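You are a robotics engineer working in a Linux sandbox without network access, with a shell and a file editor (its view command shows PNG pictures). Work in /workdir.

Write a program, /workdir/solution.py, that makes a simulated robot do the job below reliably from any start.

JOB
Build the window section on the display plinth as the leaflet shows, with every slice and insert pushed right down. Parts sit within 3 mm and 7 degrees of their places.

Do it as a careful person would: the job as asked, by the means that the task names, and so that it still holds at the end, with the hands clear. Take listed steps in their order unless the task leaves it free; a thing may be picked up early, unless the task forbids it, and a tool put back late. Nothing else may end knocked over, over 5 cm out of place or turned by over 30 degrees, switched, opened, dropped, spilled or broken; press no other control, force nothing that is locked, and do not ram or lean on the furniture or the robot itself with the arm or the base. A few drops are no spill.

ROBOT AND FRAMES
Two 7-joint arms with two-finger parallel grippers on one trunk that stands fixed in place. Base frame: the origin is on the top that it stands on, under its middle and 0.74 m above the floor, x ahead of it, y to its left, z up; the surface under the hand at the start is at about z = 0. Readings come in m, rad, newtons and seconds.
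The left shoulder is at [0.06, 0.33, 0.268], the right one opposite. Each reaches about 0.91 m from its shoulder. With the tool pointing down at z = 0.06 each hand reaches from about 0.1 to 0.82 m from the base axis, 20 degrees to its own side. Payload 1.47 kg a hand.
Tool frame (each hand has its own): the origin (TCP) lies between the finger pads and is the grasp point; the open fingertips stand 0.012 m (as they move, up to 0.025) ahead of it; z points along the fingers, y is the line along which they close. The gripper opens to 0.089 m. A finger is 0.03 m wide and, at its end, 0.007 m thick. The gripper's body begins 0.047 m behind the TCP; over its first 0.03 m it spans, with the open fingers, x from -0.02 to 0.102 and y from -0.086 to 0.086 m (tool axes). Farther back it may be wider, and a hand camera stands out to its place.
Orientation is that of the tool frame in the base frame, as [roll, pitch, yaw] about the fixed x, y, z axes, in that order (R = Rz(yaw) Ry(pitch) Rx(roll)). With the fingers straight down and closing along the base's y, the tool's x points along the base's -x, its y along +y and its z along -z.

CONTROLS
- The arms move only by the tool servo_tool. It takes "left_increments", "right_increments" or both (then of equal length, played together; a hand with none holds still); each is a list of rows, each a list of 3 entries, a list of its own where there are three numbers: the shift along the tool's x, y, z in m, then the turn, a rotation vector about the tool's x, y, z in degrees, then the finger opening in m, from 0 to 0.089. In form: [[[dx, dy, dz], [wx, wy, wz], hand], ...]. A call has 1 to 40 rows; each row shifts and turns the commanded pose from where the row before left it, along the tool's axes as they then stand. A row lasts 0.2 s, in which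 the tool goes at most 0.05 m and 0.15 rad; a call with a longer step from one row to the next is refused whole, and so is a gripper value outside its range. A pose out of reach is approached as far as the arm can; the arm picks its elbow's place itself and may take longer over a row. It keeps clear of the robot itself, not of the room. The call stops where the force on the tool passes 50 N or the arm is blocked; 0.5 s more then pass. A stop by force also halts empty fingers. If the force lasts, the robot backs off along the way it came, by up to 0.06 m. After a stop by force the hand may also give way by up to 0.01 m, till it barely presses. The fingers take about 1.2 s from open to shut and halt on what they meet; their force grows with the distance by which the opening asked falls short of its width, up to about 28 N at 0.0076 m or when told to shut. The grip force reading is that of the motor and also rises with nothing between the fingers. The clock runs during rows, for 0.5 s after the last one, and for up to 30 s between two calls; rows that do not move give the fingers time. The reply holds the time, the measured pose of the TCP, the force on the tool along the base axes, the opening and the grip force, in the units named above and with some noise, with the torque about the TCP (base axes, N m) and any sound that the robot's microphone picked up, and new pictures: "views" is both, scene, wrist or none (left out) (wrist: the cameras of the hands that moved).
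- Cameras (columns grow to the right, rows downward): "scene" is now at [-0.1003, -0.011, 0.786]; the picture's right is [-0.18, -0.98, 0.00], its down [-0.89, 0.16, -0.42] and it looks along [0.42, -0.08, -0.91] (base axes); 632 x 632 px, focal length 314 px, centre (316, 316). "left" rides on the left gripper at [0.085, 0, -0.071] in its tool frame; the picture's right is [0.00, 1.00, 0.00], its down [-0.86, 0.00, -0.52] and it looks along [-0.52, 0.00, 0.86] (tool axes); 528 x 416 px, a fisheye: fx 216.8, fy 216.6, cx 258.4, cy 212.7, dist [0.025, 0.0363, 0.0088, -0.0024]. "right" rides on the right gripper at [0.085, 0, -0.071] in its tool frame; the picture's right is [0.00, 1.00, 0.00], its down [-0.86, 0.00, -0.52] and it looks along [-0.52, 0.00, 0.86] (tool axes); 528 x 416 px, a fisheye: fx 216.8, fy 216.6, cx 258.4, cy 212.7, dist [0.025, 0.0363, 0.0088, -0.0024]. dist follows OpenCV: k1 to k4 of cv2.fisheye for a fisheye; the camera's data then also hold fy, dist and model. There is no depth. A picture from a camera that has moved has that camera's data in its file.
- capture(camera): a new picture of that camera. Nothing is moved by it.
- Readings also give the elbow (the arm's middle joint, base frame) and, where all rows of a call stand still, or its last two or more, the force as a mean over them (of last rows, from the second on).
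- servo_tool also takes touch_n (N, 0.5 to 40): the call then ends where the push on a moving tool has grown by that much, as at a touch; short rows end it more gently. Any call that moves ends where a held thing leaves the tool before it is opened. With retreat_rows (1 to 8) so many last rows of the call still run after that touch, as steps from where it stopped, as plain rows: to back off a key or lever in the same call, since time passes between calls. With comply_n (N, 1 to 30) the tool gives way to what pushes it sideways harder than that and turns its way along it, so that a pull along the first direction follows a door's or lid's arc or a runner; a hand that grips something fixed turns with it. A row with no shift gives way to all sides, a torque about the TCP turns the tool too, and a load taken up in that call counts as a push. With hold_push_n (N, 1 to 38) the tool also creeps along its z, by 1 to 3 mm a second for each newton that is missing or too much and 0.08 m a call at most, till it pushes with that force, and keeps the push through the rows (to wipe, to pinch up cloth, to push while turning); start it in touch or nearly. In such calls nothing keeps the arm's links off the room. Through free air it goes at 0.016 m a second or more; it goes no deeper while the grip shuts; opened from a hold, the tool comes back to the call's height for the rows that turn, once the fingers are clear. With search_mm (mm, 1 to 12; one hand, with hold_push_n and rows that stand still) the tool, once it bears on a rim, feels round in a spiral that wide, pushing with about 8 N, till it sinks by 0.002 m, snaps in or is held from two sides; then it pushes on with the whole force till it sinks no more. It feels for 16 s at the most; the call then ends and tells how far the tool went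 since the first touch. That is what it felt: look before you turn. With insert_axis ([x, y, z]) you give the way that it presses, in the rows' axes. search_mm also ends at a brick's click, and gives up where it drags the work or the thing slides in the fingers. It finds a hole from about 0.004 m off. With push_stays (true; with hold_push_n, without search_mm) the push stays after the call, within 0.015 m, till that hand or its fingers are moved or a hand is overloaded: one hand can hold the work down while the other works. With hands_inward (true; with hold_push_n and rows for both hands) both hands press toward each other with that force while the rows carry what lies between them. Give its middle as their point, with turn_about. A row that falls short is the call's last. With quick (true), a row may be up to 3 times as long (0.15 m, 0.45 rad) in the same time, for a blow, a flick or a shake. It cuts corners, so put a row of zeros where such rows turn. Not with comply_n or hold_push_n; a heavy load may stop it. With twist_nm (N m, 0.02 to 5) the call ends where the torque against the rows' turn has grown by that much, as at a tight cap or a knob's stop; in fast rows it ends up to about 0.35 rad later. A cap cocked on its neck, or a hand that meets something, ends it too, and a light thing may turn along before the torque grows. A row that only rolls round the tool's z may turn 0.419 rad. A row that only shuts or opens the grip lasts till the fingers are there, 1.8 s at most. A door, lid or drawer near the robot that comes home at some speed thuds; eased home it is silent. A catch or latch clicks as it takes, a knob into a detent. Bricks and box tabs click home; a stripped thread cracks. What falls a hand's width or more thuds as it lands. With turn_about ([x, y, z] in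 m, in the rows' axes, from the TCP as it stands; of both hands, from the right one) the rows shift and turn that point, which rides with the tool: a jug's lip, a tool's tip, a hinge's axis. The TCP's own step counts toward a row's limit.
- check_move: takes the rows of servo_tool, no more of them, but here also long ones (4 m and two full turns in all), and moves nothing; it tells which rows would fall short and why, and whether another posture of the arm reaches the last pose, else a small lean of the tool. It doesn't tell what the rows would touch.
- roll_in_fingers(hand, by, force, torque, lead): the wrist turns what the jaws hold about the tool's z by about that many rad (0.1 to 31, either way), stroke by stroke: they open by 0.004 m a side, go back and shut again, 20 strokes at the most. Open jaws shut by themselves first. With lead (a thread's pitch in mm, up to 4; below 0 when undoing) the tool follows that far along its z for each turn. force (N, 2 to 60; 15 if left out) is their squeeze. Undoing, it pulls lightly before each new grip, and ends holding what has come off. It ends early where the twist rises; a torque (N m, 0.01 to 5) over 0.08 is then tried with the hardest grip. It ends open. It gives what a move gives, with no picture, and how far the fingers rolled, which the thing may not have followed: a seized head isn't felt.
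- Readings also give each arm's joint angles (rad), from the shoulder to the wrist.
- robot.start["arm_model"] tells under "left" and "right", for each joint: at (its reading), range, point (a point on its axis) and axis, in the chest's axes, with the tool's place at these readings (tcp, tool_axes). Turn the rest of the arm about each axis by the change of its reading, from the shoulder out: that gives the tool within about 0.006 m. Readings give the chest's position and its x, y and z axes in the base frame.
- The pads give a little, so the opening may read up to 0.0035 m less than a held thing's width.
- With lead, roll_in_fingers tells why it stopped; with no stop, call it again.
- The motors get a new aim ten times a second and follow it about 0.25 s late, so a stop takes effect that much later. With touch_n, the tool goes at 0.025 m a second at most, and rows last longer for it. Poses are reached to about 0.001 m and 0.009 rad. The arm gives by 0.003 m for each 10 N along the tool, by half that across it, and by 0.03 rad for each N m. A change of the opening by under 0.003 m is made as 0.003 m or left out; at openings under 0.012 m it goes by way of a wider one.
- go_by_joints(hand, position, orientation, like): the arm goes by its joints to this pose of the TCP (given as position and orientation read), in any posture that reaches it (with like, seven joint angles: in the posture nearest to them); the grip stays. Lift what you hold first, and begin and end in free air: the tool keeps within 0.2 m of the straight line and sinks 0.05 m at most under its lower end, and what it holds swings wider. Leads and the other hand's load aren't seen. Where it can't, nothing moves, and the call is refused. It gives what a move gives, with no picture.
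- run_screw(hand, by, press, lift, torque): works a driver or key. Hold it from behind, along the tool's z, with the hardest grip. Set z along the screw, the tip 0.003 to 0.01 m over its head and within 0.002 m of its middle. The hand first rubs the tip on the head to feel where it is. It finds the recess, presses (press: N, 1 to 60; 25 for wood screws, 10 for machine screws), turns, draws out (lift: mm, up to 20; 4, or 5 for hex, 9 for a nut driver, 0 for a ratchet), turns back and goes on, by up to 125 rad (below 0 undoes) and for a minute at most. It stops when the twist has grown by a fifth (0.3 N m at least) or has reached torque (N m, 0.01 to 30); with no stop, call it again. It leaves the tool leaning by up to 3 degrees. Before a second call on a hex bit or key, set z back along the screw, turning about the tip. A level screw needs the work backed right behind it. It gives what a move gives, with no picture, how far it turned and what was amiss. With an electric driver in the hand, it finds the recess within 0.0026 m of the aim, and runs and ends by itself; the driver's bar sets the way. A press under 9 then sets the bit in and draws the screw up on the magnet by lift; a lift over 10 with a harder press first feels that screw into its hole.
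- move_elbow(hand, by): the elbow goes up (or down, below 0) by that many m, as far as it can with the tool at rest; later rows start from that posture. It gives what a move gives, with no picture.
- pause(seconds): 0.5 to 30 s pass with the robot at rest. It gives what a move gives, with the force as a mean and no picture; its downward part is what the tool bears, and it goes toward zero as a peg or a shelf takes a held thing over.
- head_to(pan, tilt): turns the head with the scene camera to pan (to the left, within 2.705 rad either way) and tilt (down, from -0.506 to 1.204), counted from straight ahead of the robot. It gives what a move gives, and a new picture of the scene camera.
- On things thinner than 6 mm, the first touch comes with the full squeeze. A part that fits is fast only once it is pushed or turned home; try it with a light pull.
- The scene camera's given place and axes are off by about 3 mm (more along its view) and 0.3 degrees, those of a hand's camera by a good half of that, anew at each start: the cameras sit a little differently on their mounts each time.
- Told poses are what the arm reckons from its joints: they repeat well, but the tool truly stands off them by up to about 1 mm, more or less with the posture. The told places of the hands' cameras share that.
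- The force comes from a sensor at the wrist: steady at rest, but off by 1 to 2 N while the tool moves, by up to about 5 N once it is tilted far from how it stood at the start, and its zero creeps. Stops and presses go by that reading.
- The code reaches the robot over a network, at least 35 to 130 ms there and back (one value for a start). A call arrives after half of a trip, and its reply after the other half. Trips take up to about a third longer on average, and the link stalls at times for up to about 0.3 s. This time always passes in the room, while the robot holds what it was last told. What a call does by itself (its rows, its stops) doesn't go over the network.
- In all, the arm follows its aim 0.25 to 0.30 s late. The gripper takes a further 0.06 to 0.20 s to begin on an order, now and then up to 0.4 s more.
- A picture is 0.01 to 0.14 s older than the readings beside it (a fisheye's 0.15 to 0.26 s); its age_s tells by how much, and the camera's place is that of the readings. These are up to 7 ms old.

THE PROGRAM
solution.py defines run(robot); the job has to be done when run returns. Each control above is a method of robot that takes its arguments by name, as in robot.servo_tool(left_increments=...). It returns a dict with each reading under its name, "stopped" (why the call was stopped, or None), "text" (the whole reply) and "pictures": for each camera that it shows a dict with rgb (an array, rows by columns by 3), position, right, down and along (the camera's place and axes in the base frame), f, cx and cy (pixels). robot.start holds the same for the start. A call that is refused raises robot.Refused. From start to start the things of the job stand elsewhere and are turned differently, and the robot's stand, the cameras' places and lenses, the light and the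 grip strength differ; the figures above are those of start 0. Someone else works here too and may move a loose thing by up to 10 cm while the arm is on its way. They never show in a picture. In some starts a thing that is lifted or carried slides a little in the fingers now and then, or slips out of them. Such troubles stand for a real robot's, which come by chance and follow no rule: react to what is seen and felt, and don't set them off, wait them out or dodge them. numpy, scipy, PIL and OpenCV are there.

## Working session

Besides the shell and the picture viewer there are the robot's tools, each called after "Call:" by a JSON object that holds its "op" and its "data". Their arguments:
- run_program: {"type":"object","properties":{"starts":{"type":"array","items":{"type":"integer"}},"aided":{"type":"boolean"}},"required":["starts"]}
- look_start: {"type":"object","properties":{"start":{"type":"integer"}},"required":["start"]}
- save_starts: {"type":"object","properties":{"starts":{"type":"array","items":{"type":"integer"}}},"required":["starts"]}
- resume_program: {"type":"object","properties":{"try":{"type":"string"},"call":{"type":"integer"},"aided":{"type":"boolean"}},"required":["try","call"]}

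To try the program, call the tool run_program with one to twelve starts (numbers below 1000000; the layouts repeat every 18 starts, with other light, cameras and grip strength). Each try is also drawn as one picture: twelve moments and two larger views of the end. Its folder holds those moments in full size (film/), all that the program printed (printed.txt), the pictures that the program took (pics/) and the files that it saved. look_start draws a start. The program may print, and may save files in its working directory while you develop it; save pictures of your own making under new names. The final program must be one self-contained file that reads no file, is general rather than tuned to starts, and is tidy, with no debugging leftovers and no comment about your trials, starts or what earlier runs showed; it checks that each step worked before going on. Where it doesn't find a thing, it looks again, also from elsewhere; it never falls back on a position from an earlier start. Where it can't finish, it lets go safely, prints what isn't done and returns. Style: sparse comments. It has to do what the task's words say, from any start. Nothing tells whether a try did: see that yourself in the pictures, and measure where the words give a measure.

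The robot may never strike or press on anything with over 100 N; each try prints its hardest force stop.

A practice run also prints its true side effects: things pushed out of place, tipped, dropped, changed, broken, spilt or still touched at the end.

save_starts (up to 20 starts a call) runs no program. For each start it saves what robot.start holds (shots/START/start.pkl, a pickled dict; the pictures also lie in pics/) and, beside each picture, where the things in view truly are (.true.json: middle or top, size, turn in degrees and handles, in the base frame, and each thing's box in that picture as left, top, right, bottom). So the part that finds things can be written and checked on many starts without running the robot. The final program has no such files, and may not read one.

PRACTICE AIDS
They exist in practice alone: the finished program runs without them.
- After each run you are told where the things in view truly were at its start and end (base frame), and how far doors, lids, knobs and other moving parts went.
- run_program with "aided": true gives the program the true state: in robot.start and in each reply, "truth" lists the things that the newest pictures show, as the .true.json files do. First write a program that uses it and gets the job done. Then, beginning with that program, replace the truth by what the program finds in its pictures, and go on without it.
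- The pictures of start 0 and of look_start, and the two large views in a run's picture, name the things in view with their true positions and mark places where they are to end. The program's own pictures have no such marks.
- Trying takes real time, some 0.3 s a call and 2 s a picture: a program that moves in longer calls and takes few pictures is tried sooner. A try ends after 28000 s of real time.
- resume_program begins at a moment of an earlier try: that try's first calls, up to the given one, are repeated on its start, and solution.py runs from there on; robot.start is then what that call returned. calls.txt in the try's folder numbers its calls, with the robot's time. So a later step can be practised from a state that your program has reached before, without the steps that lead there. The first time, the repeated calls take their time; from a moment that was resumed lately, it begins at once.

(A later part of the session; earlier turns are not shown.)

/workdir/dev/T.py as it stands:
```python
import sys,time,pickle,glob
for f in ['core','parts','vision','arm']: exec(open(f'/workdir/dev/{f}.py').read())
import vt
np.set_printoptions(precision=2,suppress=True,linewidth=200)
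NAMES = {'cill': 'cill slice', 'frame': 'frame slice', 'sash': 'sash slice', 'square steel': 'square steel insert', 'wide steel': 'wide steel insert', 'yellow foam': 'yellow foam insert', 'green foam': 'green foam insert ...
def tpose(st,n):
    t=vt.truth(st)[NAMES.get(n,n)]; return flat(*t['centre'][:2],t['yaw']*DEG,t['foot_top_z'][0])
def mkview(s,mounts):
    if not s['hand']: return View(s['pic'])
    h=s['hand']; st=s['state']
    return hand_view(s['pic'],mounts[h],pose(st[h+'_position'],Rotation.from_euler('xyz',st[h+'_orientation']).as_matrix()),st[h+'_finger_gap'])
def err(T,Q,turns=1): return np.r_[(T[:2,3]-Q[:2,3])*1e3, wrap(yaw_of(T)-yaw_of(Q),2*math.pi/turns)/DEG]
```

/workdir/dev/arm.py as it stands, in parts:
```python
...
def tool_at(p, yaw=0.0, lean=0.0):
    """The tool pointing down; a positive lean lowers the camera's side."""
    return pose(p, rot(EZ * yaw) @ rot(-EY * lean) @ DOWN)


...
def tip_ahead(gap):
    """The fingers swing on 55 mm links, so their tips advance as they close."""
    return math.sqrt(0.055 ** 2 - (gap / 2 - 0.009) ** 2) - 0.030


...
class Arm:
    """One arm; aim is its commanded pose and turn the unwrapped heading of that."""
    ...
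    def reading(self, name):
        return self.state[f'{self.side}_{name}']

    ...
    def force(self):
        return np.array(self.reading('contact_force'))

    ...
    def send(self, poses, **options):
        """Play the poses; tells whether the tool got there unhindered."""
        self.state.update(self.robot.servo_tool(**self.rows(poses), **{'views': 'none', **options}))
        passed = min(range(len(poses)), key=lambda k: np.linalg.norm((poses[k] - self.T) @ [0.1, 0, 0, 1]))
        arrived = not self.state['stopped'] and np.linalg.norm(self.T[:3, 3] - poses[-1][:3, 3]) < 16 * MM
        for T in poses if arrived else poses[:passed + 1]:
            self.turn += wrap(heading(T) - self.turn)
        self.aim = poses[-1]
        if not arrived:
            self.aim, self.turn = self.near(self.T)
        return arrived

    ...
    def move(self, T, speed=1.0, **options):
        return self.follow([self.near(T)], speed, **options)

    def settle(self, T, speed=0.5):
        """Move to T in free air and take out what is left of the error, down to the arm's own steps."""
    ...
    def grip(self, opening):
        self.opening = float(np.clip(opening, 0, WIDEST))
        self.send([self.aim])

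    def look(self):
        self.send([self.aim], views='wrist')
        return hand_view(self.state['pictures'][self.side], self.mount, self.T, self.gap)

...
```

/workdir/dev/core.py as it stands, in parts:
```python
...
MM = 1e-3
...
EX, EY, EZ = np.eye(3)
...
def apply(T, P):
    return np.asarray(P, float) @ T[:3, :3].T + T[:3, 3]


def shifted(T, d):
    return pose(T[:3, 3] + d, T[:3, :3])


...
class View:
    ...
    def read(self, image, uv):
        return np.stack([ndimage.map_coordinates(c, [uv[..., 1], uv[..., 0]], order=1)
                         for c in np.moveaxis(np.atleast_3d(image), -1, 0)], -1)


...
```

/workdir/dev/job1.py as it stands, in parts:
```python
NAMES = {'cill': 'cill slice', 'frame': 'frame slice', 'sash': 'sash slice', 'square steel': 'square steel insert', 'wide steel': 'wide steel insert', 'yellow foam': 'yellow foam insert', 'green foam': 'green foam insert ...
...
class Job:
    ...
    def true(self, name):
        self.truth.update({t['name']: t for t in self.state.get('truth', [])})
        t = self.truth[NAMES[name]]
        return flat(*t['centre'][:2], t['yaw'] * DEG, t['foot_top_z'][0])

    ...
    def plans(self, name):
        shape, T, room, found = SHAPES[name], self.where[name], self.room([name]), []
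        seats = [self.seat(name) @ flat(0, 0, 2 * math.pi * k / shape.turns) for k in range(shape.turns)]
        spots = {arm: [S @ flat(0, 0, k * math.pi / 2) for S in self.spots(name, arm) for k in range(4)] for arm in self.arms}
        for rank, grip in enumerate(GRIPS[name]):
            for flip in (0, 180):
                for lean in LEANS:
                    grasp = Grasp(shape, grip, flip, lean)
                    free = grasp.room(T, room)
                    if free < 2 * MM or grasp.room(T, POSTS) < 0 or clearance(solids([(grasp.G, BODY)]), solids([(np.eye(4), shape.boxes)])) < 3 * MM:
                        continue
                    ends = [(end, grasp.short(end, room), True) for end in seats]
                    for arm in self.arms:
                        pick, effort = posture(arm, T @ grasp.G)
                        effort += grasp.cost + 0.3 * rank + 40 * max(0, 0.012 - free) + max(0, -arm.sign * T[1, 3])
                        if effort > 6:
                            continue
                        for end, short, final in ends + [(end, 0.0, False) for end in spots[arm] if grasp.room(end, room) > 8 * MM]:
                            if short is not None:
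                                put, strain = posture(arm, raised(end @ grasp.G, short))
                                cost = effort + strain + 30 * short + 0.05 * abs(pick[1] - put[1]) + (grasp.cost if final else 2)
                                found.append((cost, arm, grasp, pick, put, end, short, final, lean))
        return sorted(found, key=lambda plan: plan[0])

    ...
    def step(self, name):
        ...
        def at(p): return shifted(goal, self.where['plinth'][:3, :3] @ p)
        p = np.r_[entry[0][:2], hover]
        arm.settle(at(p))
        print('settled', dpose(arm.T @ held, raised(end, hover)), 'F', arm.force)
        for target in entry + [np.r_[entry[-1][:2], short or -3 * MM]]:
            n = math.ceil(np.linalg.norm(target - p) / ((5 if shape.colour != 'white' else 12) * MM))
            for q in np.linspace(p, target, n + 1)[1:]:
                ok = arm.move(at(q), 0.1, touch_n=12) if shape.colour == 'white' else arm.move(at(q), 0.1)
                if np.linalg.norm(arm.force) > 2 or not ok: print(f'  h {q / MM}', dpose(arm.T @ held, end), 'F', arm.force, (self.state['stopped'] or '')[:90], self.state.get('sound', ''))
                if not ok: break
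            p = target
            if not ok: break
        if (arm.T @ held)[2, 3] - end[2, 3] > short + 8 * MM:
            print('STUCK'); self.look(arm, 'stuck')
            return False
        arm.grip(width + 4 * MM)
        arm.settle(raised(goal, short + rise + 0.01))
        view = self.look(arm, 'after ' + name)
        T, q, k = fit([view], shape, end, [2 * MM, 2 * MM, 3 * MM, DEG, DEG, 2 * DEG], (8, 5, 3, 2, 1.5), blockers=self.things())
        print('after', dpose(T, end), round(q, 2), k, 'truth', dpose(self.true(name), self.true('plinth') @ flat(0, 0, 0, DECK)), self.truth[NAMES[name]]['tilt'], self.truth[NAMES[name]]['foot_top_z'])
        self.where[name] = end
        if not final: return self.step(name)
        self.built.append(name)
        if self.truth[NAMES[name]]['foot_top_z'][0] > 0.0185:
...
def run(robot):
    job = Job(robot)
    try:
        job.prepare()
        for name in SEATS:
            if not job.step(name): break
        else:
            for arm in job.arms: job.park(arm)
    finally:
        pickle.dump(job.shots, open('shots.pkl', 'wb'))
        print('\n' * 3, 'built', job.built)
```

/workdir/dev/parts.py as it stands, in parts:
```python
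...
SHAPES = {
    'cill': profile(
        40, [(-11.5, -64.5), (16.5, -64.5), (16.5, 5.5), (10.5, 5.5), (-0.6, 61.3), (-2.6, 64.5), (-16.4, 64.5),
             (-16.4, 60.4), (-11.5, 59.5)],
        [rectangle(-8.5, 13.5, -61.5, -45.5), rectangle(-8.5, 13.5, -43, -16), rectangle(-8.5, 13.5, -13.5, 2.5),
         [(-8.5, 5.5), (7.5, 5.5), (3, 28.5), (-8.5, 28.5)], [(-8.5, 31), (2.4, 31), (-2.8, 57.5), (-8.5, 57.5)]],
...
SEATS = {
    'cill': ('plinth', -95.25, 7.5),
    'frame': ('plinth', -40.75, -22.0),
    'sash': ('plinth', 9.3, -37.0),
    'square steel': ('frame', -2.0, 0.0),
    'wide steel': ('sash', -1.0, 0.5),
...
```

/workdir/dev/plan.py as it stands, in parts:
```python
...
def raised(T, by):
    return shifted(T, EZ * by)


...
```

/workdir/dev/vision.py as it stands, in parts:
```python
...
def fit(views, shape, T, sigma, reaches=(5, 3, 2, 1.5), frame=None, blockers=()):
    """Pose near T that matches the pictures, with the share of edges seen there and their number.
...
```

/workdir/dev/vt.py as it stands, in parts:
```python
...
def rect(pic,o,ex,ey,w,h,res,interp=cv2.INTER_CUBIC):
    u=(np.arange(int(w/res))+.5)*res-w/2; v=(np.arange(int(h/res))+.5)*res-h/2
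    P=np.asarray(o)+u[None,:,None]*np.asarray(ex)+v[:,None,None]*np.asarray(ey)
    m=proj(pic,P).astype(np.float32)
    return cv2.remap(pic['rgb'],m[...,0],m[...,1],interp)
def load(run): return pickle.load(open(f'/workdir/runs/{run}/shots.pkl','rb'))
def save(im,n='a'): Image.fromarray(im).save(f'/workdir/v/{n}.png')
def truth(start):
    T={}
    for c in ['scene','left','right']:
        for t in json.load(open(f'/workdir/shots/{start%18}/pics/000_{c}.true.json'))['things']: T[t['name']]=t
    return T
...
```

View /workdir/v/a.png

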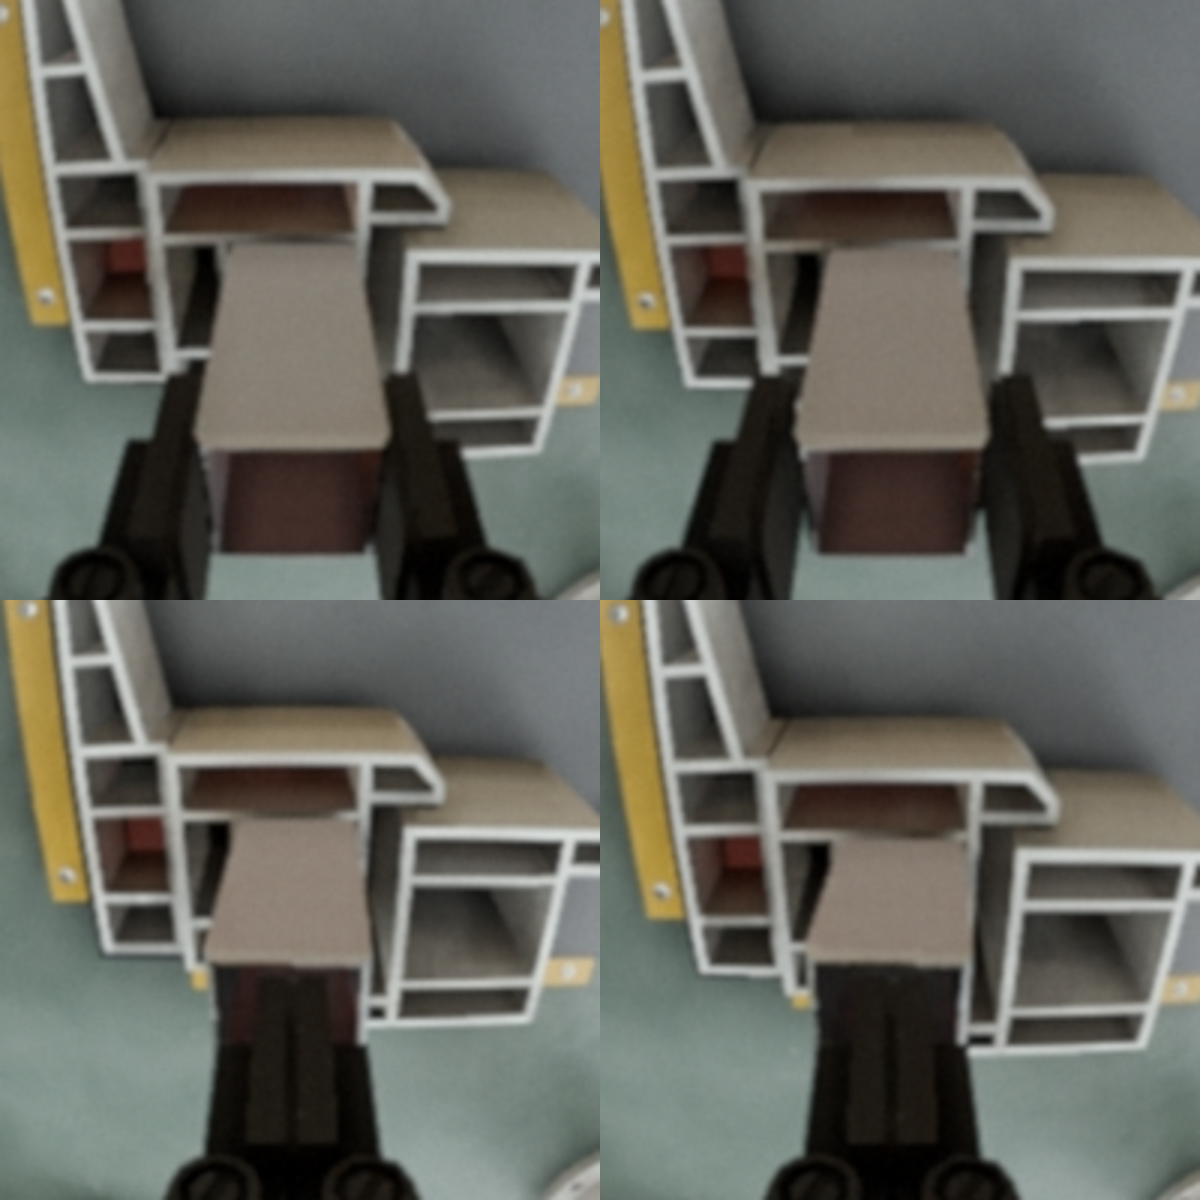

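```bash
cd /workdir/dev; python - <<'EOF'
exec(open('T.py').read())
S=vt.load('003_start1')
rows=[]
for n,idx,c in (('frame',range(12,16),(-2,0)),('sash',range(4,8),(-1,0)),('square steel',range(16,20),(0,0)),('wide steel',range(0,4),(0,0))):
    sh=SHAPES[n]; ims=[]
    for i in idx:
        s=S[i]; v=View(s['pic'])
        T,q,k=fit([v],sh,tpose(1,n),[3*MM,3*MM,3*MM,1e-3,1e-3,.05],(8,5,3,2,1.5))
        w=h=0.06; res=0.0002
        im=vt.rect(s['pic'],apply(T,(c[0]*MM,c[1]*MM,sh.height)),T[:3,0],-T[:3,1],w,h,res)
        im=(255*(im/255.)**0.7).astype(np.uint8)
        ims.append(im[:299,:299])
    rows.append(np.hstack(ims))
vt.save(np.vstack(rows))
EOF
```

```text
(no output)
```

View /workdir/v/a.png

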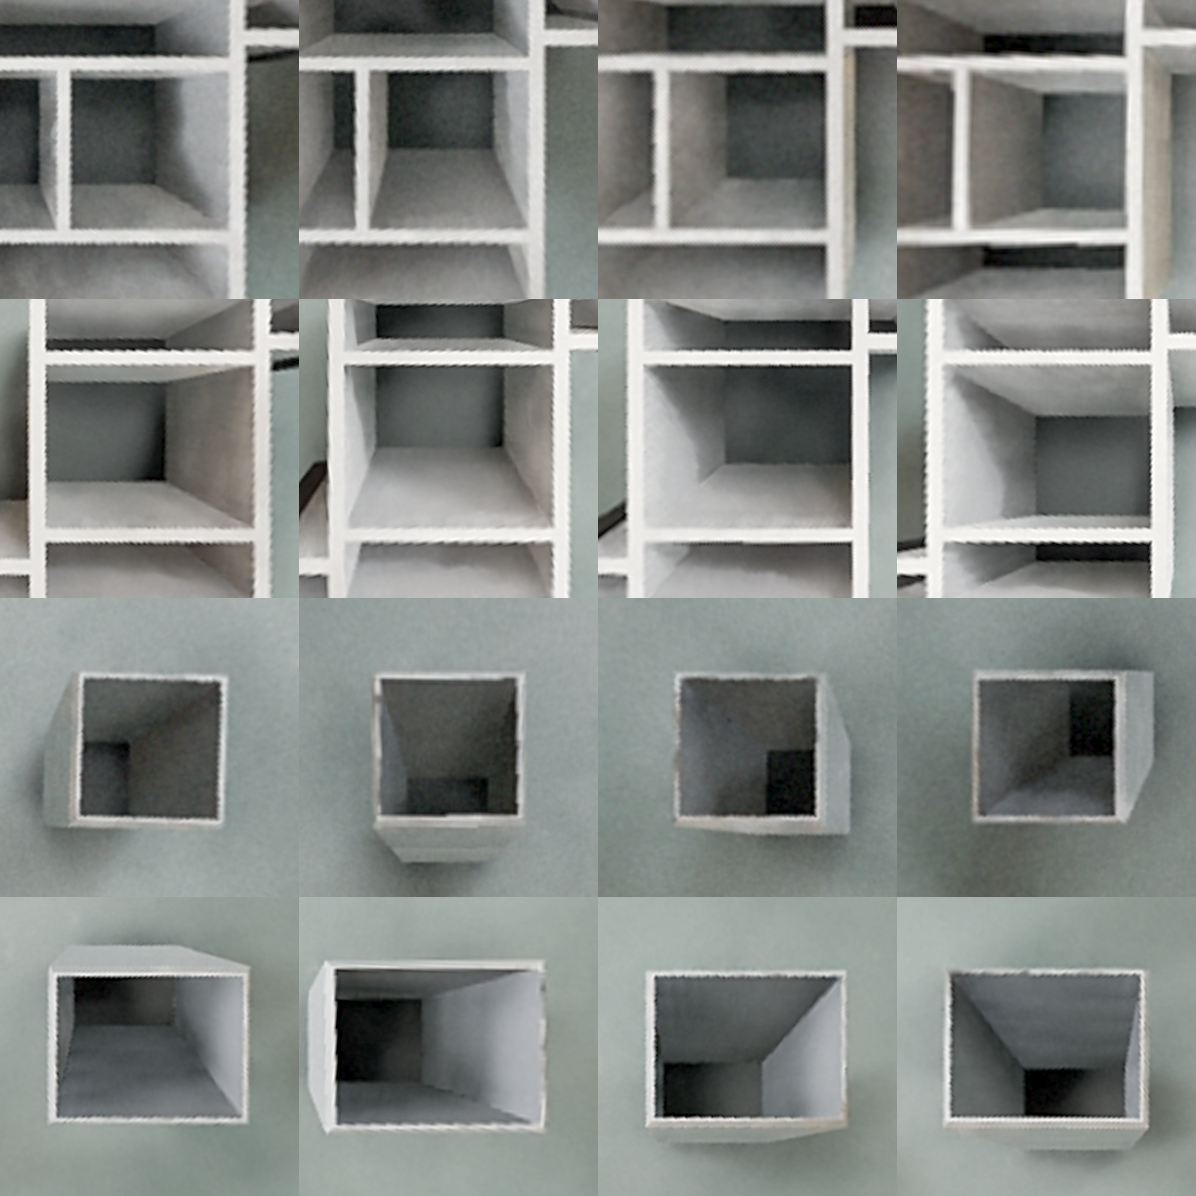

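```bash
cd /workdir/dev; cat > ex8.py <<'EOF'
np.set_printoptions(precision=2, suppress=True, linewidth=200)
def run(robot):
    state = dict(robot.start)
    a = Arm(robot, 'right', state); a.opening = 0.023
    def show(tag):
        t = [t for t in state['truth'] if t['name'].startswith('square')]
        print(tag, a.T[:3, 3] * 1e3, (a.aim[:3, 3] - a.T[:3, 3]) * 1e3, a.force, np.array(a.reading('torque')), t and (t[0]['centre'], t[0]['tilt']), (state['stopped'] or '')[:50])
    a.look(); show('start')
    X = a.T[:2, 3].copy()
    for k in range(34):
        d = np.r_[np.clip(a.force[:2] * 0.25 * MM, -MM, MM), -1.5 * MM if a.force[2] < 19 else 0]
        a.send([shifted(a.aim, d)] * 3, views='wrist' if k % 4 == 0 else 'none'); show(k)
EOF
cat core.py parts.py vision.py arm.py ex8.py > ../solution.py
```

```text
(no output)
```

Call:
{"op": "resume_program", "data": {"try": "017_start3", "call": 131, "aided": true}}

```text
start 3: the program ran to its end; ended at 238 s after 35 calls; force stops 0; side effects: cut steel0 is still touched; picture: runs/019_start3/film.png
truly, at the start (base frame, m): cill slice middle [0.297, 0.078, 0.02], turned -57.0 degrees; frame slice middle [0.285, -0.384, 0.025], turned 80.0 degrees; sash slice middle [0.388, 0.241, 0.03], turned -56.0 degrees; bead slice middle [0.358, -0.453, 0.045], turned -91.0 degrees; glazing slice middle [0.555, -0.292, 0.038], turned -90.0 degrees; square steel insert middle [0.433, -0.504, 0.037], turned -10.0 degrees; wide steel insert middle [0.339, 0.328, 0.042], turned -179.0 degrees; yellow foam insert middle [0.534, -0.091, 0.04], turned -4.0 degrees; green foam insert middle [0.531, -0.133, 0.045], turned -4.0 degrees; blue glazing bridge middle [0.528, -0.172, 0.052], turned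 -94.0 degrees; display plinth middle [0.36, -0.15, 0.016], turned -90.0 degrees; insert holder middle [0.531, -0.133, 0.011], turned -94.0 degrees; leaflet middle [0.698, -0.039, 0.133], turned -94.0 degrees
truly, at the end (base frame, m): cill slice middle [0.368, -0.054, 0.038], turned -90.0 degrees; frame slice middle [0.338, -0.109, 0.043], turned -90.0 degrees; sash slice middle [0.323, -0.159, 0.048], turned -90.0 degrees; bead slice middle [0.358, -0.453, 0.045], turned -91.0 degrees; glazing slice middle [0.555, -0.292, 0.038], turned -90.0 degrees; square steel insert middle [0.339, -0.106, 0.096], turned 0.0 degrees; wide steel insert middle [0.339, 0.328, 0.042], turned -179.0 degrees; yellow foam insert middle [0.534, -0.091, 0.04], turned -4.0 degrees; green foam insert middle [0.531, -0.133, 0.045], turned -4.0 degrees; blue glazing bridge middle [0.528, -0.172, 0.052], turned -94.0 degrees; display plinth middle [0.36, -0.15, 0.016], turned -90.0 degrees; insert holder middle [0.531, -0.133, 0.011], turned -94.0 degrees; leaflet middle [0.698, -0.039, 0.133], turned -94.0 degrees
8.8] [ -3.1   -2.43 -10.2 ] [-0.7 -0.9 17.6] [-0.08  0.13  0.01] ([0.339, -0.106, 0.097], 1) 
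13 [ 338.3 -105.3  138.8] [ -3.28  -2.65 -11.7 ] [-1.7 -1.8 19.7] [-0.06  0.13 -0.02] ([0.339, -0.106, 0.097], 1) 
14 [ 338.3 -105.3  138.7] [ -3.7  -3.1 -11.6] [-1.8 -1.5 19.9] [-0.11  0.1  -0.01] ([0.339, -0.106, 0.097], 1) 
15 [ 338.1 -105.5  138.7] [ -3.95  -3.28 -11.6 ] [ 0.   0.  18.3] [-0.06  0.06  0.  ] ([0.339, -0.106, 0.097], 0) 
16 [ 338.2 -105.3  138.4] [ -4.05  -3.48 -12.8 ] [-1.3 -0.6 22. ] [-0.06  0.07 -0.02] ([0.339, -0.106, 0.097], 1) 
17 [ 338.2 -105.3  138.4] [ -4.38  -3.63 -12.8 ] [-0.8 -0.6 22.1] [-0.05  0.11 -0.01] ([0.339, -0.106, 0.097], 1) 
18 [ 338.2 -105.3  138.4] [ -4.58  -3.78 -12.8 ] [-0.8 -0.7 21.6] [-0.04  0.1  -0.02] ([0.339, -0.106, 0.097], 1) 
19 [ 338.2 -105.3  138.4] [ -4.78  -3.95 -12.8 ] [-0.9 -0.7 22. ] [-0.04  0.07  0.  ] ([0.339, -0.106, 0.097], 1) 
20 [ 338.2 -105.3  138.3] [ -5.    -4.13 -12.7 ] [-1.  -0.4 21.8] [-0.08  0.05 -0.01] ([0.339, -0.106, 0.097], 1) 
21 [ 338.  -105.3  138.3] [ -5.05  -4.23 -12.7 ] [ 1.3 -0.5 19.4] [-0.05 -0.02  0.01] ([0.339, -0.106, 0.097], 1) 
22 [ 338.  -105.3  138.3] [ -4.72  -4.35 -12.7 ] [ 1.1 -0.6 19.6] [-0.02 -0.05  0.  ] ([0.339, -0.106, 0.097], 1) 
23 [ 338.4 -105.8  137.9] [ -4.85  -4.   -12.3 ] [-0.4  1.1 19.7] [0.05 0.02 0.01] ([0.339, -0.106, 0.096], 0) 
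24 [ 338.4 -105.8  137.9] [ -4.95  -3.73 -12.3 ] [-0.5  1.  19.7] [ 0.09 -0.02  0.  ] ([0.339, -0.106, 0.096], 0) 
25 [ 338.2 -105.6  137.8] [ -4.87  -3.68 -12.2 ] [ 1.5 -0.5 19.5] [ 0.05 -0.02  0.01] ([0.339, -0.106, 0.096], 1) 
26 [ 338.4 -105.5  137.8] [ -4.7  -3.9 -12.2] [-0.6 -0.5 20.2] [-0.01  0.01 -0.02] ([0.339, -0.106, 0.096], 1) 
27 [ 338.4 -105.5  137.7] [ -4.85  -4.03 -12.1 ] [-0.1 -0.4 20.2] [-0.02  0.06 -0.01] ([0.339, -0.106, 0.096], 1) 
28 [ 338.5 -105.5  137.7] [ -4.97  -4.13 -12.1 ] [-0.1 -0.2 20. ] [-0.05  0.05 -0.01] ([0.339, -0.106, 0.096], 1) 
29 [ 338.5 -105.5  137.7] [ -5.    -4.18 -12.1 ] [-0.2 -0.1 20. ] [-0.07  0.03 -0.02] ([0.339, -0.106, 0.096], 1) 
30 [ 338.5 -105.5  137.7] [ -5.05  -4.2  -12.1 ] [-0.1 -0.3 19.9] [-0.03  0.04  0.  ] ([0.339, -0.106, 0.096], 1) 
31 [ 338.5 -105.5  137.7] [ -5.07  -4.28 -12.1 ] [ 0.  -0.5 19.8] [-0.01  0.05 -0.01] ([0.339, -0.106, 0.096], 1) 
32 [ 338.2 -105.8  137.6] [ -4.77  -4.1  -12.  ] [ 1.2  1.3 18.9] [ 0.01 -0.03  0.02] ([0.339, -0.106, 0.096], 0) 
33 [ 338.5 -105.5  137.2] [ -4.77  -4.08 -13.1 ] [-0.9 -0.7 21.6] [-0.01  0.05 -0.02] ([0.339, -0.106, 0.096], 1)
```

```bash
cd /workdir; head -15 runs/019_start3/printed.txt
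```

```text
start [ 337.8 -106.7  148.4] [-0.2 -0.1 -0.3] [ 0.2  0.2 -0.9] [-0.03  0.01  0.  ] ([0.338, -0.107, 0.107], 1) 
0 [ 337.7 -106.6  147.1] [-0.05 -0.15 -0.5 ] [ 0.2  0.2 -1.1] [-0.02  0.01 -0.01] ([0.338, -0.107, 0.105], 1) 
1 [ 337.8 -106.6  145.6] [-0.1 -0.1 -0.5] [ 0.3  0.2 -0.9] [-0.04  0.04 -0.01] ([0.338, -0.107, 0.104], 1) 
2 [ 337.8 -105.8  144.2] [-0.02 -0.85 -0.6 ] [ 0.4  0.1 -0.5] [0.01 0.02 0.  ] ([0.338, -0.106, 0.103], 1) 
3 [ 338.1 -105.6  143.8] [-0.23 -1.03 -1.7 ] [0.8 0.6 1.3] [-0.02 -0.03  0.  ] ([0.338, -0.106, 0.102], 1) 
4 [ 338.1 -105.6  143.8] [-0.03 -0.88 -3.2 ] [-0.8 -0.7  5.3] [-0.04  0.08 -0.02] ([0.338, -0.106, 0.102], 1) 
5 [ 338.4 -105.6  143.8] [-0.52 -1.05 -4.7 ] [-2.2  0.1  9.1] [-0.06  0.22 -0.01] ([0.338, -0.106, 0.102], 1) 
6 [ 338.3 -105.6  143.7] [-0.98 -1.03 -6.1 ] [-1.4 -0.6 10.9] [-0.06  0.24  0.  ] ([0.338, -0.106, 0.102], 1) 
7 [ 338.3 -105.6  143.7] [-1.33 -1.18 -7.6 ] [-2.5 -1.1 13.2] [-0.1   0.21  0.  ] ([0.338, -0.106, 0.102], 1) 
8 [ 338.8 -105.4  142.2] [-2.45 -1.65 -7.6 ] [-2.  -0.9 13.8] [-0.1   0.18  0.  ] ([0.339, -0.106, 0.1], 1) 
9 [ 338.6 -105.4  141.3] [-2.75 -1.88 -8.2 ] [-1.2 -1.6 15.2] [-0.17  0.13  0.01] ([0.339, -0.106, 0.1], 1) 
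10 [ 338.3 -105.3  140. ] [-2.75 -2.38 -8.4 ] [ 0.  -0.4 14.8] [-0.07 -0.01  0.  ] ([0.339, -0.106, 0.098], 1) 
11 [ 338.3 -105.3  138.8] [-2.75 -2.48 -8.7 ] [-1.4  0.2 14.7] [-0.06  0.06 -0.02] ([0.339, -0.106, 0.097], 1) 
12 [ 338.3 -105.3  138.8] [ -3.1   -2.43 -10.2 ] [-0.7 -0.9 17.6] [-0.08  0.13  0.01] ([0.339, -0.106, 0.097], 1) 
13 [ 338.3 -105.3  138.8] [ -3.28  -2.65 -11.7 ] [-1.7 -1.8 19.7] [-0.06  0.13 -0.02] ([0.339, -0.106, 0.097], 1) 
```

```bash
cd /workdir/dev; python - <<'EOF'
s=open('job1.py').read()
s=s.replace("        for name in SEATS:\n            if not job.step(name): break","        for name in ['frame', 'sash', 'yellow foam', 'green foam', 'square steel', 'wide steel']:\n            if not job.step(name): break")
s=s.replace("for k in range(shape.turns)]\n        spots","for k in range(0, shape.turns, 2 if shape.turns == 4 else 1)]\n        spots")
s=s.replace("""            print('STUCK'); self.look(arm, 'stuck')
            return False""","""            print('STUCK'); self.look(arm, 'stuck')
            arm.aim = arm.T; arm.send([raised(arm.aim, 0.012)]); arm.grip(width + 6 * MM); arm.move(raised(arm.aim, 0.06)); self.look(arm, 'stuck')
            print(self.truth[NAMES[name]]); self.where[name] = self.true(name); return True""")
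s=s.replace("if np.linalg.norm(arm.force) > 2 or not ok: print","if np.linalg.norm(arm.force) > 2 or not ok or shape.colour != 'white': print")
open('tmp.py','w').write(s)
EOF
cat core.py parts.py vision.py arm.py plan.py tmp.py > ../solution.py
```

```text
(no output)
```

Call:
{"op": "run_program", "data": {"starts": [3], "aided": true}}

```text
start 3: the program ran to its end; ended at 450 s after 341 calls; force stops 0; side effects: none; picture: runs/020_start3/film.png
truly, at the start (base frame, m): cill slice middle [0.297, 0.078, 0.02], turned -57.0 degrees; frame slice middle [0.285, -0.384, 0.025], turned 80.0 degrees; sash slice middle [0.388, 0.241, 0.03], turned -56.0 degrees; bead slice middle [0.358, -0.453, 0.045], turned -91.0 degrees; glazing slice middle [0.555, -0.292, 0.038], turned -90.0 degrees; square steel insert middle [0.433, -0.504, 0.037], turned -10.0 degrees; wide steel insert middle [0.339, 0.328, 0.042], turned -179.0 degrees; yellow foam insert middle [0.534, -0.091, 0.04], turned -4.0 degrees; green foam insert middle [0.531, -0.133, 0.045], turned -4.0 degrees; blue glazing bridge middle [0.528, -0.172, 0.052], turned -94.0 degrees; display plinth middle [0.36, -0.15, 0.016], turned -90.0 degrees; insert holder middle [0.531, -0.133, 0.011], turned -94.0 degrees; leaflet middle [0.698, -0.039, 0.133], turned -94.0 degrees
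truly, at the end (base frame, m): cill slice middle [0.297, 0.078, 0.02], turned -57.0 degrees; frame slice middle [0.338, -0.108, 0.043], turned -90.0 degrees; sash slice middle [0.322, -0.159, 0.048], turned -90.0 degrees; bead slice middle [0.358, -0.453, 0.045], turned -91.0 degrees; glazing slice middle [0.555, -0.292, 0.038], turned -90.0 degrees; square steel insert middle [0.34, -0.106, 0.09], turned -90.0 degrees; wide steel insert middle [0.34, 0.319, 0.042], turned 180.0 degrees; yellow foam insert middle [0.312, -0.098, 0.065], turned 90.0 degrees; green foam insert middle [0.335, -0.154, 0.084], turned -89.0 degrees; blue glazing bridge middle [0.527, -0.172, 0.052], turned -94.0 degrees
1 -0.11 -0.27 -0.05] F [-0.3 -0.1 -1.6]  
  h [ 0.  0. -3.] [ 0.11 -0.82 -0.99 -0.23 -0.21 -0.05] F [-1.3  0.   2.6]  
after [ 0.67 -0.63 -2.55 -0.21  0.9  -0.15] 0.6 272 truth [-470.  -20.  -18.   -0.   -0.  -90.] 0 [0.0, 0.084]
--- wide steel: 2 checks left cost 2.00 lean 0 w 0.032 yaw 180->180 short 0 final False t 392.8
pre fit [ 0.66 -0.72 -0.01  0.    0.   -0.56] 0.5 272
grip True None 0.032 21.9 [-0.6 -0.3  0.3]
lift held [-0.95 -0.92  1.23 -0.24  0.5  -0.63] 0.7 249 vs truth [ 0.32 -0.39 -1.52  0.24  0.51  0.07] 0.032
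hover held [ 0.8   0.3   0.24 -0.15 -0.07 -0.02] 0.61 229 vs truth [ 0.65 -0.16 -1.17 -0.19 -0.08  0.09] 0 0.032
settled [ 0.65  0.23  0.33 -0.13 -0.08  0.09] F [-0.1  0.  -1.6]
  h [ 0.    0.   31.12] [ 0.35 -0.46 31.33 -0.19 -0.08  0.09] F [-0.3 -0.1 -1.4]  
  h [ 0.    0.   26.25] [ 0.15 -0.26 26.13 -0.19 -0.08  0.09] F [ 0.3 -0.1 -1.3]  
  h [ 0.    0.   21.37] [ 0.15 -0.56 21.53 -0.19 -0.08  0.09] F [-0.2  0.  -1.5]  
  h [ 0.   0.  16.5] [ 0.25 -0.56 16.83 -0.19 -0.08  0.09] F [-0.1 -0.1 -1.7]  
  h [ 0.    0.   11.62] [ 0.45 -0.46 12.33 -0.19 -0.08  0.09] F [-0.5  0.2 -1.6]  
  h [0.   0.   6.75] [ 0.35 -0.66  7.43 -0.19 -0.08  0.09] F [-0.3  0.1 -1.7]  
  h [0.   0.   1.87] [ 0.25 -0.76  2.53 -0.19 -0.08  0.09] F [-0.2  0.1 -1.6]  
  h [ 0.  0. -3.] [ 0.35 -0.97 -1.57 -0.13 -0.08  0.09] F [-0.1 -0.3 -0.5]  
after [ 1.05 -1.49 -2.88 -0.19  0.69  0.01] 0.58 272 truth [-471.  -20.  -18.   -0.   -0.  -90.] 0 [0.0, 0.084]
--- wide steel: 2 checks left cost 2.00 lean 0 w 0.032 yaw 180->180 short 0 final False t 423.0
pre fit [-0.33 -0.32 -0.05  0.   -0.   -0.57] 0.48 272
grip True None 0.032 22.2 [-0.5 -0.4 -0.1]
lift held [-1.57 -0.37  1.07  0.17  0.49 -0.21] 0.73 227 vs truth [ 0.57 -0.36 -1.12 -0.17  0.5  -0.37] 0.032
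hover held [ 0.26 -0.27 -0.11  0.19  0.08 -0.26] 0.6 248 vs truth [-0.06 -0.21 -1.01 -0.3   0.29  0.4 ] 0 0.032
settled [-1.07 -0.31 -0.6  -0.36  0.29 -0.17] F [-0.2  0.1 -1.4]
  h [ 0.    0.   31.12] [-0.17 -0.41 31.2  -0.36  0.29 -0.17] F [-0.1  0.5 -1.5]  
  h [ 0.    0.   26.25] [-1.27 -0.31 26.4  -0.36  0.29 -0.17] F [-0.2  0.   0.1]  
  h [ 0.    0.   21.37] [-0.87 -0.41 26.2  -0.36  0.29 -0.17] F [ 0.1 -0.1  0. ] stopped in row 1 (left hand): the held thing left the tool; the commanded pose is now the  
STUCK
{'name': 'wide steel insert', 'centre': [0.34, 0.319, 0.042], 'size': [0.041, 0.032, 0.084], 'yaw': 180.0, 'tilt': 0, 'foot_top_z': [0.0, 0.084]}



 built ['frame', 'sash', 'yellow foam', 'green foam']
```

```bash
cd /workdir; sed -n '/--- yellow/,/--- wide/p' runs/020_start3/printed.txt | cut -c1-170
```

```text
--- yellow foam: 2 checks right cost 0.22 lean 0 w 0.047 yaw -274->-180 short 0 final True t 138.2
pre fit [-0.58  1.36  0.    0.53 -0.43 -0.29] 0.78 90
grip True None 0.04 3.4 [0.4 0.2 2.2]
lift held [-3.54 -1.21  2.77  0.78  2.26  0.21] 0.62 109 vs truth [ 2.48  0.98 -3.03 -1.78 -1.21 -0.63] 0.04
hover held [-5.11 -0.49  3.37 -0.3   2.6   0.29] 0.74 104 vs truth [ 1.85  3.8  -5.71 -2.55  0.19 -0.61] 2 0.04
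host [-0.86  0.01  0.16 -0.   -0.   -0.28] 0.8 514
settled [-0.4  -0.08  0.59 -0.03  0.15  0.31] F [ 0.1 -0.2 -0.1]
  h [ 0.    0.   51.08] [-0.4  -0.08 52.19 -0.03  0.15  0.31] F [ 0.2 -0.2  0. ]  
  h [ 0.    0.   46.17] [-0.6  -0.18 47.59 -0.03  0.15  0.31] F [0.1 0.  0.2]  
  h [ 0.    0.   41.25] [-0.89 -1.05 43.76 -0.15  0.15  0.31] F [ 0.3 -1.2  4. ]  
  h [ 0.    0.   36.33] [-0.49 -1.15 39.66 -0.15  0.15  0.31] F [ 0.2 -1.2  3.8]  
  h [ 0.    0.   31.42] [-0.8  -1.08 34.69 -0.03  0.15  0.31] F [ 0.2 -1.4  4.1]  
  h [ 0.   0.  26.5] [-0.24 -1.03 30.15 -0.2   0.04  0.36] F [0.6 1.4 6. ]  
  h [ 0.    0.   21.58] [-1.04  0.22 23.1  -0.03  0.04  0.36] F [-0.8  0.2  0.1]  
  h [ 0.    0.   16.67] [-0.94 -0.34 18.46 -0.15  0.04  0.36] F [-0.1 -0.1  1.6]  
  h [ 0.    0.   11.75] [-0.44 -1.13 15.05 -0.2   0.04  0.36] F [ 0.4 -1.2  2.8]  
  h [0.   0.   6.83] [-0.64 -1.33 11.35 -0.2   0.04  0.36] F [-0.1  0.   5.1]  
  h [0.   0.   1.92] [-0.64 -1.13  6.15 -0.2   0.04  0.36] F [ 0.  -0.1  4.5]  
  h [ 0.  0. -3.] [-0.54 -1.23  1.45 -0.2   0.04  0.36] F [ 0.5 -0.2  5.6]  
after [-1.07 -1.56  0.01  0.4  -0.12  0.06] 0.19 66 truth [ -51.  -42.   41.   -0.   -0. -179.] 11 [0.059, 0.131]
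  press   2.0 [-0.34 -0.59 -3.74  0.26 -0.12 -0.19] F [ 4.4 -0.4 14.9]  
  press  -1.0 [-0.44 -0.79 -0.44  0.26 -0.29 -0.31] F [ 3.7 -0.7 15. ]  
  press  -4.0 [-1.04 -0.8   2.26  0.2  -0.4  -0.25] F [ 2.9 -0.8 15.6]  
truth [-52. -48.  54.   0.   0. 180.] 4 [0.072, 0.143]
--- green foam: 2 checks right cost 0.08 lean 0 w 0.041 yaw -94->-180 short 0 final True t 191.7
pre fit [-2.22 -3.96  0.01 -3.44  0.78 -1.35] 0.62 160
grip True None 0.0343 3.3 [0.3 0.  1.1]
lift held [-2.77  1.23  2.27 -0.94  4.13  0.05] 0.64 118 vs truth [ 2.43 -0.97 -1.94  0.56 -0.28 -0.4 ] 0.0343
hover held [-1.2   0.49  3.27 -0.    3.58 -0.05] 0.49 124 vs truth [ 2.68  2.44  2.8   3.22  0.11 -0.01] 2 0.0343
host [-0.06  0.02  0.07 -0.    0.    0.85] 0.72 435
settled [-0.6  -0.72 -0.51 -0.27  0.24 -0.33] F [0.4 0.2 0.2]
  h [ 0.    0.   61.08] [-1.   -0.43 62.2  -0.16  0.24 -0.33] F [0.5 0.1 3. ]  
  h [ 0.    0.   56.15] [-1.46  1.26 59.    0.02  0.35 -0.29] F [0.7 0.6 6.1]  
  h [ 0.    0.   51.22] [-0.99  0.55 54.2   0.02  0.23 -0.27] F [0.8 1.  5.2]  
  h [ 0.    0.   46.29] [-0.61  0.06 47.7  -0.1   0.12 -0.31] F [0.5 0.  4. ]  
  h [ 0.    0.   41.36] [-0.61  0.36 43.3  -0.1   0.06 -0.31] F [ 0.8 -1.   5.2]  
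  h [ 0.    0.   36.43] [-1.01  0.27 38.7  -0.1   0.12 -0.31] F [1.  0.6 6. ]  
  h [ 0.   0.  31.5] [-0.61 -0.04 34.4  -0.1   0.12 -0.31] F [1.2 0.  5.5]  
  h [ 0.    0.   26.57] [-1.11  0.27 29.3  -0.1   0.06 -0.31] F [ 0.9 -0.6  5.1]  
  h [ 0.    0.   21.64] [-1.11  0.58 23.8  -0.16  0.07 -0.31] F [ 0.9 -0.5  4.6]  
  h [ 0.    0.   16.72] [-1.01  0.48 19.6  -0.16  0.07 -0.31] F [1.1 0.  5.2]  
  h [ 0.    0.   11.79] [-1.4   0.28 13.9  -0.16  0.12 -0.31] F [0.7 0.2 4.7]  
  h [0.   0.   6.86] [-1.31  0.48  9.4  -0.16  0.07 -0.31] F [ 0.3 -0.6  4.9]  
  h [0.   0.   1.93] [-1.11 -0.02  4.2  -0.16  0.12 -0.31] F [0.9 0.4 4.8]  
  h [ 0.  0. -3.] [-1.11  0.18 -0.4  -0.16  0.07 -0.31] F [ 1.  -0.3  5. ]  
after [-2.57  1.77 -3.81 -0.58 -0.95  0.02] 0.18 55 truth [  2. -25.  60.   0.   0.   3.] 90 [0.078, 0.09]
  press   2.0 [-0.17  0.16 -2.34 -0.03 -0.4   0.21] F [0.2 0.  0.6]  
  press  -1.0 [ 0.03  0.06  0.76 -0.03 -0.4   0.21] F [0.5 0.2 0.3]  
  press  -4.0 [ 0.13  0.06  3.56 -0.03 -0.29  0.21] F [ 0.3 -0.1  0.2]  
truth [  2. -25.  60.   0.   0.   3.] 90 [0.078, 0.09]
--- square steel: 2 checks right cost 0.38 lean 0 w 0.031 yaw -100->-180 short 0 final True t 243.1
pre fit [-0.61  0.91 -0.04 -0.   -0.   -0.55] 0.6 233
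grip True None 0.0307 21.7 [ 0.1 -0.2  0.5]
lift held [-1.3  -0.76  1.07  0.12  0.38  0.04] 0.6 202 vs truth [-0.59  0.41 -0.81  0.38  0.12  0.41] 0.0307
hover held [ 0.22  0.51 -0.84 -0.02  0.22 -0.16] 0.71 171 vs truth [-0.18  0.17 -0.57  0.08  0.22  0.33] 1 0.0307
host [-0.58 -0.2   0.12 -0.   -0.   -0.4 ] 0.71 396
settled [-0.36 -0.34 -0.56 -0.15  0.22 -0.25] F [ 0.2 -0.3 -0.6]
  h [ 0.    0.   71.06] [-0.46 -0.24 71.14 -0.15  0.22 -0.25] F [ 0.  -0.1 -0.3]  
  h [ 0.    0.   66.12] [-0.66 -0.74 65.94 -0.15  0.22 -0.25] F [ 0.3 -0.2 -0.8]  
  h [ 0.    0.   61.19] [-0.86 -0.54 60.74 -0.15  0.22 -0.25] F [ 0.4 -0.2 -0.7]  
  h [ 0.    0.   56.25] [-0.66 -0.74 55.94 -0.15  0.22 -0.25] F [ 0.3 -0.1 -0.4]  
  h [ 0.    0.   51.31] [-0.96 -0.64 51.44 -0.15  0.22 -0.25] F [ 0.2 -0.2 -0.8]  
  h [ 0.    0.   46.37] [-0.51  0.22 46.64 -0.03  0.11 -0.25] F [ 1.3 -0.8  1.5]  
  h [ 0.    0.   41.44] [-0.65  0.18 46.63  0.08 -0.01 -0.25] F [-0.5 -2.6 11.5]  
  h [ 0.   0.  36.5] [-1.18  1.09 44.03  0.03 -0.13 -0.13] F [-1.4 -3.9 15.4]  
  h [ 0.    0.   31.56] [-1.25  1.43 41.13  0.2  -0.08 -0.13] F [-2.7 -5.1 20.3]  
  h [ 0.    0.   26.62] [-1.35  2.57 38.03  0.37 -0.01 -0.25] F [-2.1 -4.9 23.1]  
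  h [ 0.    0.   21.69] [-1.45  3.42 33.43  0.48 -0.01 -0.25] F [-0.4 -5.4 23.4]  
  h [ 0.    0.   16.75] [-1.25  3.82 28.33  0.48 -0.01 -0.36] F [-0.7 -5.4 23.5]  
  h [ 0.    0.   11.81] [-1.31  4.92 23.53  0.77  0.1  -0.42] F [ 1.1 -5.2 23.3]  
  h [0.   0.   6.87] [-1.21  5.38 19.03  0.89  0.1  -0.42] F [ 1.5 -5.4 23.5]  
  h [0.   0.   1.94] [-1.15  4.82 13.73  0.77 -0.01 -0.53] F [ 1.  -7.2 23.1]  
  h [ 0.  0. -3.] [-1.17  5.12  9.13  0.77 -0.07 -0.53] F [ 0.3 -7.  24.7]  
STUCK
{'name': 'square steel insert', 'centre': [0.34, -0.106, 0.09], 'size': [0.031, 0.031, 0.074], 'yaw': -90.0, 'tilt': 5, 'foot_top_z': [0.052, 0.128]}
--- wide steel: 2 checks left cost 2.00 lean 0 w 0.032 yaw 181->180 short 0 final False t 297.5
```

```bash
cd /workdir/dev; cat > ex8.py <<'EOF'
np.set_printoptions(precision=1, suppress=True, linewidth=200)
def run(robot):
    state = dict(robot.start)
    a = Arm(robot, 'right', state); a.opening = 0.023
    def show(tag):
        t = [t for t in state['truth'] if t['name'].startswith('square')]
        print(tag, a.T[:3, 3] * 1e3, (a.aim[:3, 3] - a.T[:3, 3]) * 1e3, a.force, round(a.gap * 1e3, 1), t and (t[0]['centre'], t[0]['tilt']), (state['stopped'] or '')[:70], state.get('sound', ''))
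    a.look(); show('start')
    a.grip(0.036); a.move(shifted(a.aim, EZ * 0.03)); a.grip(0.022)
    X = np.array([0.3383, -0.1063])
    a.aim = a.T
    a.settle(tool_at((*X, 0.139 + 0.003 + tip_ahead(0.022)), math.pi))
    for k in range(36):
        d = np.r_[X - a.T[:2, 3], -3 * MM if a.force[2] < 42 else 0]
        ok = a.send([shifted(a.aim, d / 2), shifted(a.aim, d), shifted(a.aim, d)], views='wrist' if k % 4 == 0 else 'none'); show(k)
        if not ok: break
EOF
sed -i 's/poses\[-1\]\[:3, 3\]) < 16 \* MM/poses[-1][:3, 3]) < 40 * MM/' arm.py
cat core.py parts.py vision.py arm.py ex8.py > ../solution.py
python - <<'EOF'
exec(open('T.py').read())
S=vt.load('020_start3')
ims=[cv2.resize(s['pic']['rgb'][60:360,108:408],None,fx=1.4,fy=1.4,interpolation=cv2.INTER_CUBIC) for s in S if s['tag'] in ('pre yellow foam','lift yellow foam','hover yellow foam','pre green foam','lift green foam','hover green foam')]
vt.save(np.vstack([np.hstack(ims[:3]),np.hstack(ims[3:])]))
EOF
```

```text
(no output)
```

Call:
{"op": "resume_program", "data": {"try": "017_start3", "call": 133, "aided": true}}

```text
start 3: the program ran to its end; ended at 213 s after 14 calls; force stops 0; side effects: cut steel0 is still touched; picture: runs/021_start3/film.png
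truly, at the start (base frame, m): cill slice middle [0.297, 0.078, 0.02], turned -57.0 degrees; frame slice middle [0.285, -0.384, 0.025], turned 80.0 degrees; sash slice middle [0.388, 0.241, 0.03], turned -56.0 degrees; bead slice middle [0.358, -0.453, 0.045], turned -91.0 degrees; glazing slice middle [0.555, -0.292, 0.038], turned -90.0 degrees; square steel insert middle [0.433, -0.504, 0.037], turned -10.0 degrees; wide steel insert middle [0.339, 0.328, 0.042], turned -179.0 degrees; yellow foam insert middle [0.534, -0.091, 0.04], turned -4.0 degrees; green foam insert middle [0.531, -0.133, 0.045], turned -4.0 degrees; blue glazing bridge middle [0.528, -0.172, 0.052], turned -94.0 degrees; display plinth middle [0.36, -0.15, 0.016], turned -90.0 degrees; insert holder middle [0.531, -0.133, 0.011], turned -94.0 degrees; leaflet middle [0.698, -0.039, 0.133], turned -94.0 degrees
truly, at the end (base frame, m): cill slice middle [0.368, -0.054, 0.038], turned -90.0 degrees; frame slice middle [0.339, -0.109, 0.043], turned -90.0 degrees; sash slice middle [0.323, -0.159, 0.048], turned -90.0 degrees; bead slice middle [0.358, -0.453, 0.045], turned -91.0 degrees; glazing slice middle [0.555, -0.292, 0.038], turned -90.0 degrees; square steel insert middle [0.339, -0.104, 0.094], turned 0.0 degrees; wide steel insert middle [0.339, 0.328, 0.042], turned -179.0 degrees; yellow foam insert middle [0.534, -0.091, 0.04], turned -4.0 degrees; green foam insert middle [0.531, -0.133, 0.045], turned -4.0 degrees; blue glazing bridge middle [0.528, -0.172, 0.052], turned -94.0 degrees; display plinth middle [0.36, -0.15, 0.016], turned -90.0 degrees; insert holder middle [0.531, -0.133, 0.011], turned -94.0 degrees; leaflet middle [0.698, -0.039, 0.133], turned -94.0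 degrees
start [ 338.7 -106.1  143.7] [0. 0. 0.] [-2.3 -1.4  8.6] 30.7 ([0.339, -0.107, 0.102], 1)  
0 [ 338.4 -105.6  164.5] [ 0.  -0.5 -0.5] [-0.2 -0.9  2.6] 21.6 ([0.339, -0.107, 0.102], 1)  
1 [ 338.7 -105.8  164.4] [-0.4 -1.  -3.4] [-1.3  0.   6.8] 21.6 ([0.339, -0.107, 0.102], 1)  
2 [ 338.8 -105.8  164.3] [-0.9 -1.5 -6.3] [-2.1 -1.6 12.3] 22.1 ([0.339, -0.107, 0.102], 1)  
3 [ 338.7 -106.3  161.8] [-1.3 -1.5 -6.8] [-2.1 -0.7 13.9] 22.1 ([0.339, -0.107, 0.1], 0)  
4 [ 339.  -106.3  159.7] [-2.  -1.5 -7.7] [-1.9 -0.4 15. ] 22.1 ([0.339, -0.107, 0.097], 0)  
5 [ 338.8 -106.   159. ] [ -2.5  -1.8 -10. ] [-1.8 -1.6 19.4] 22.1 ([0.339, -0.106, 0.097], 0)  
6 [ 338.5 -106.7  155.8] [-2.7 -1.4 -9.8] [-1.3 -3.6 19.4] 23.7 ([0.339, -0.105, 0.095], 2)  
7 [ 338.3 -105.9  156.3] [0. 0. 0.] [-1.2  0.8  3.6] 19.5 ([0.339, -0.104, 0.094], 4) stopped in row 1 (right hand): the held thing left the tool; the comma
```

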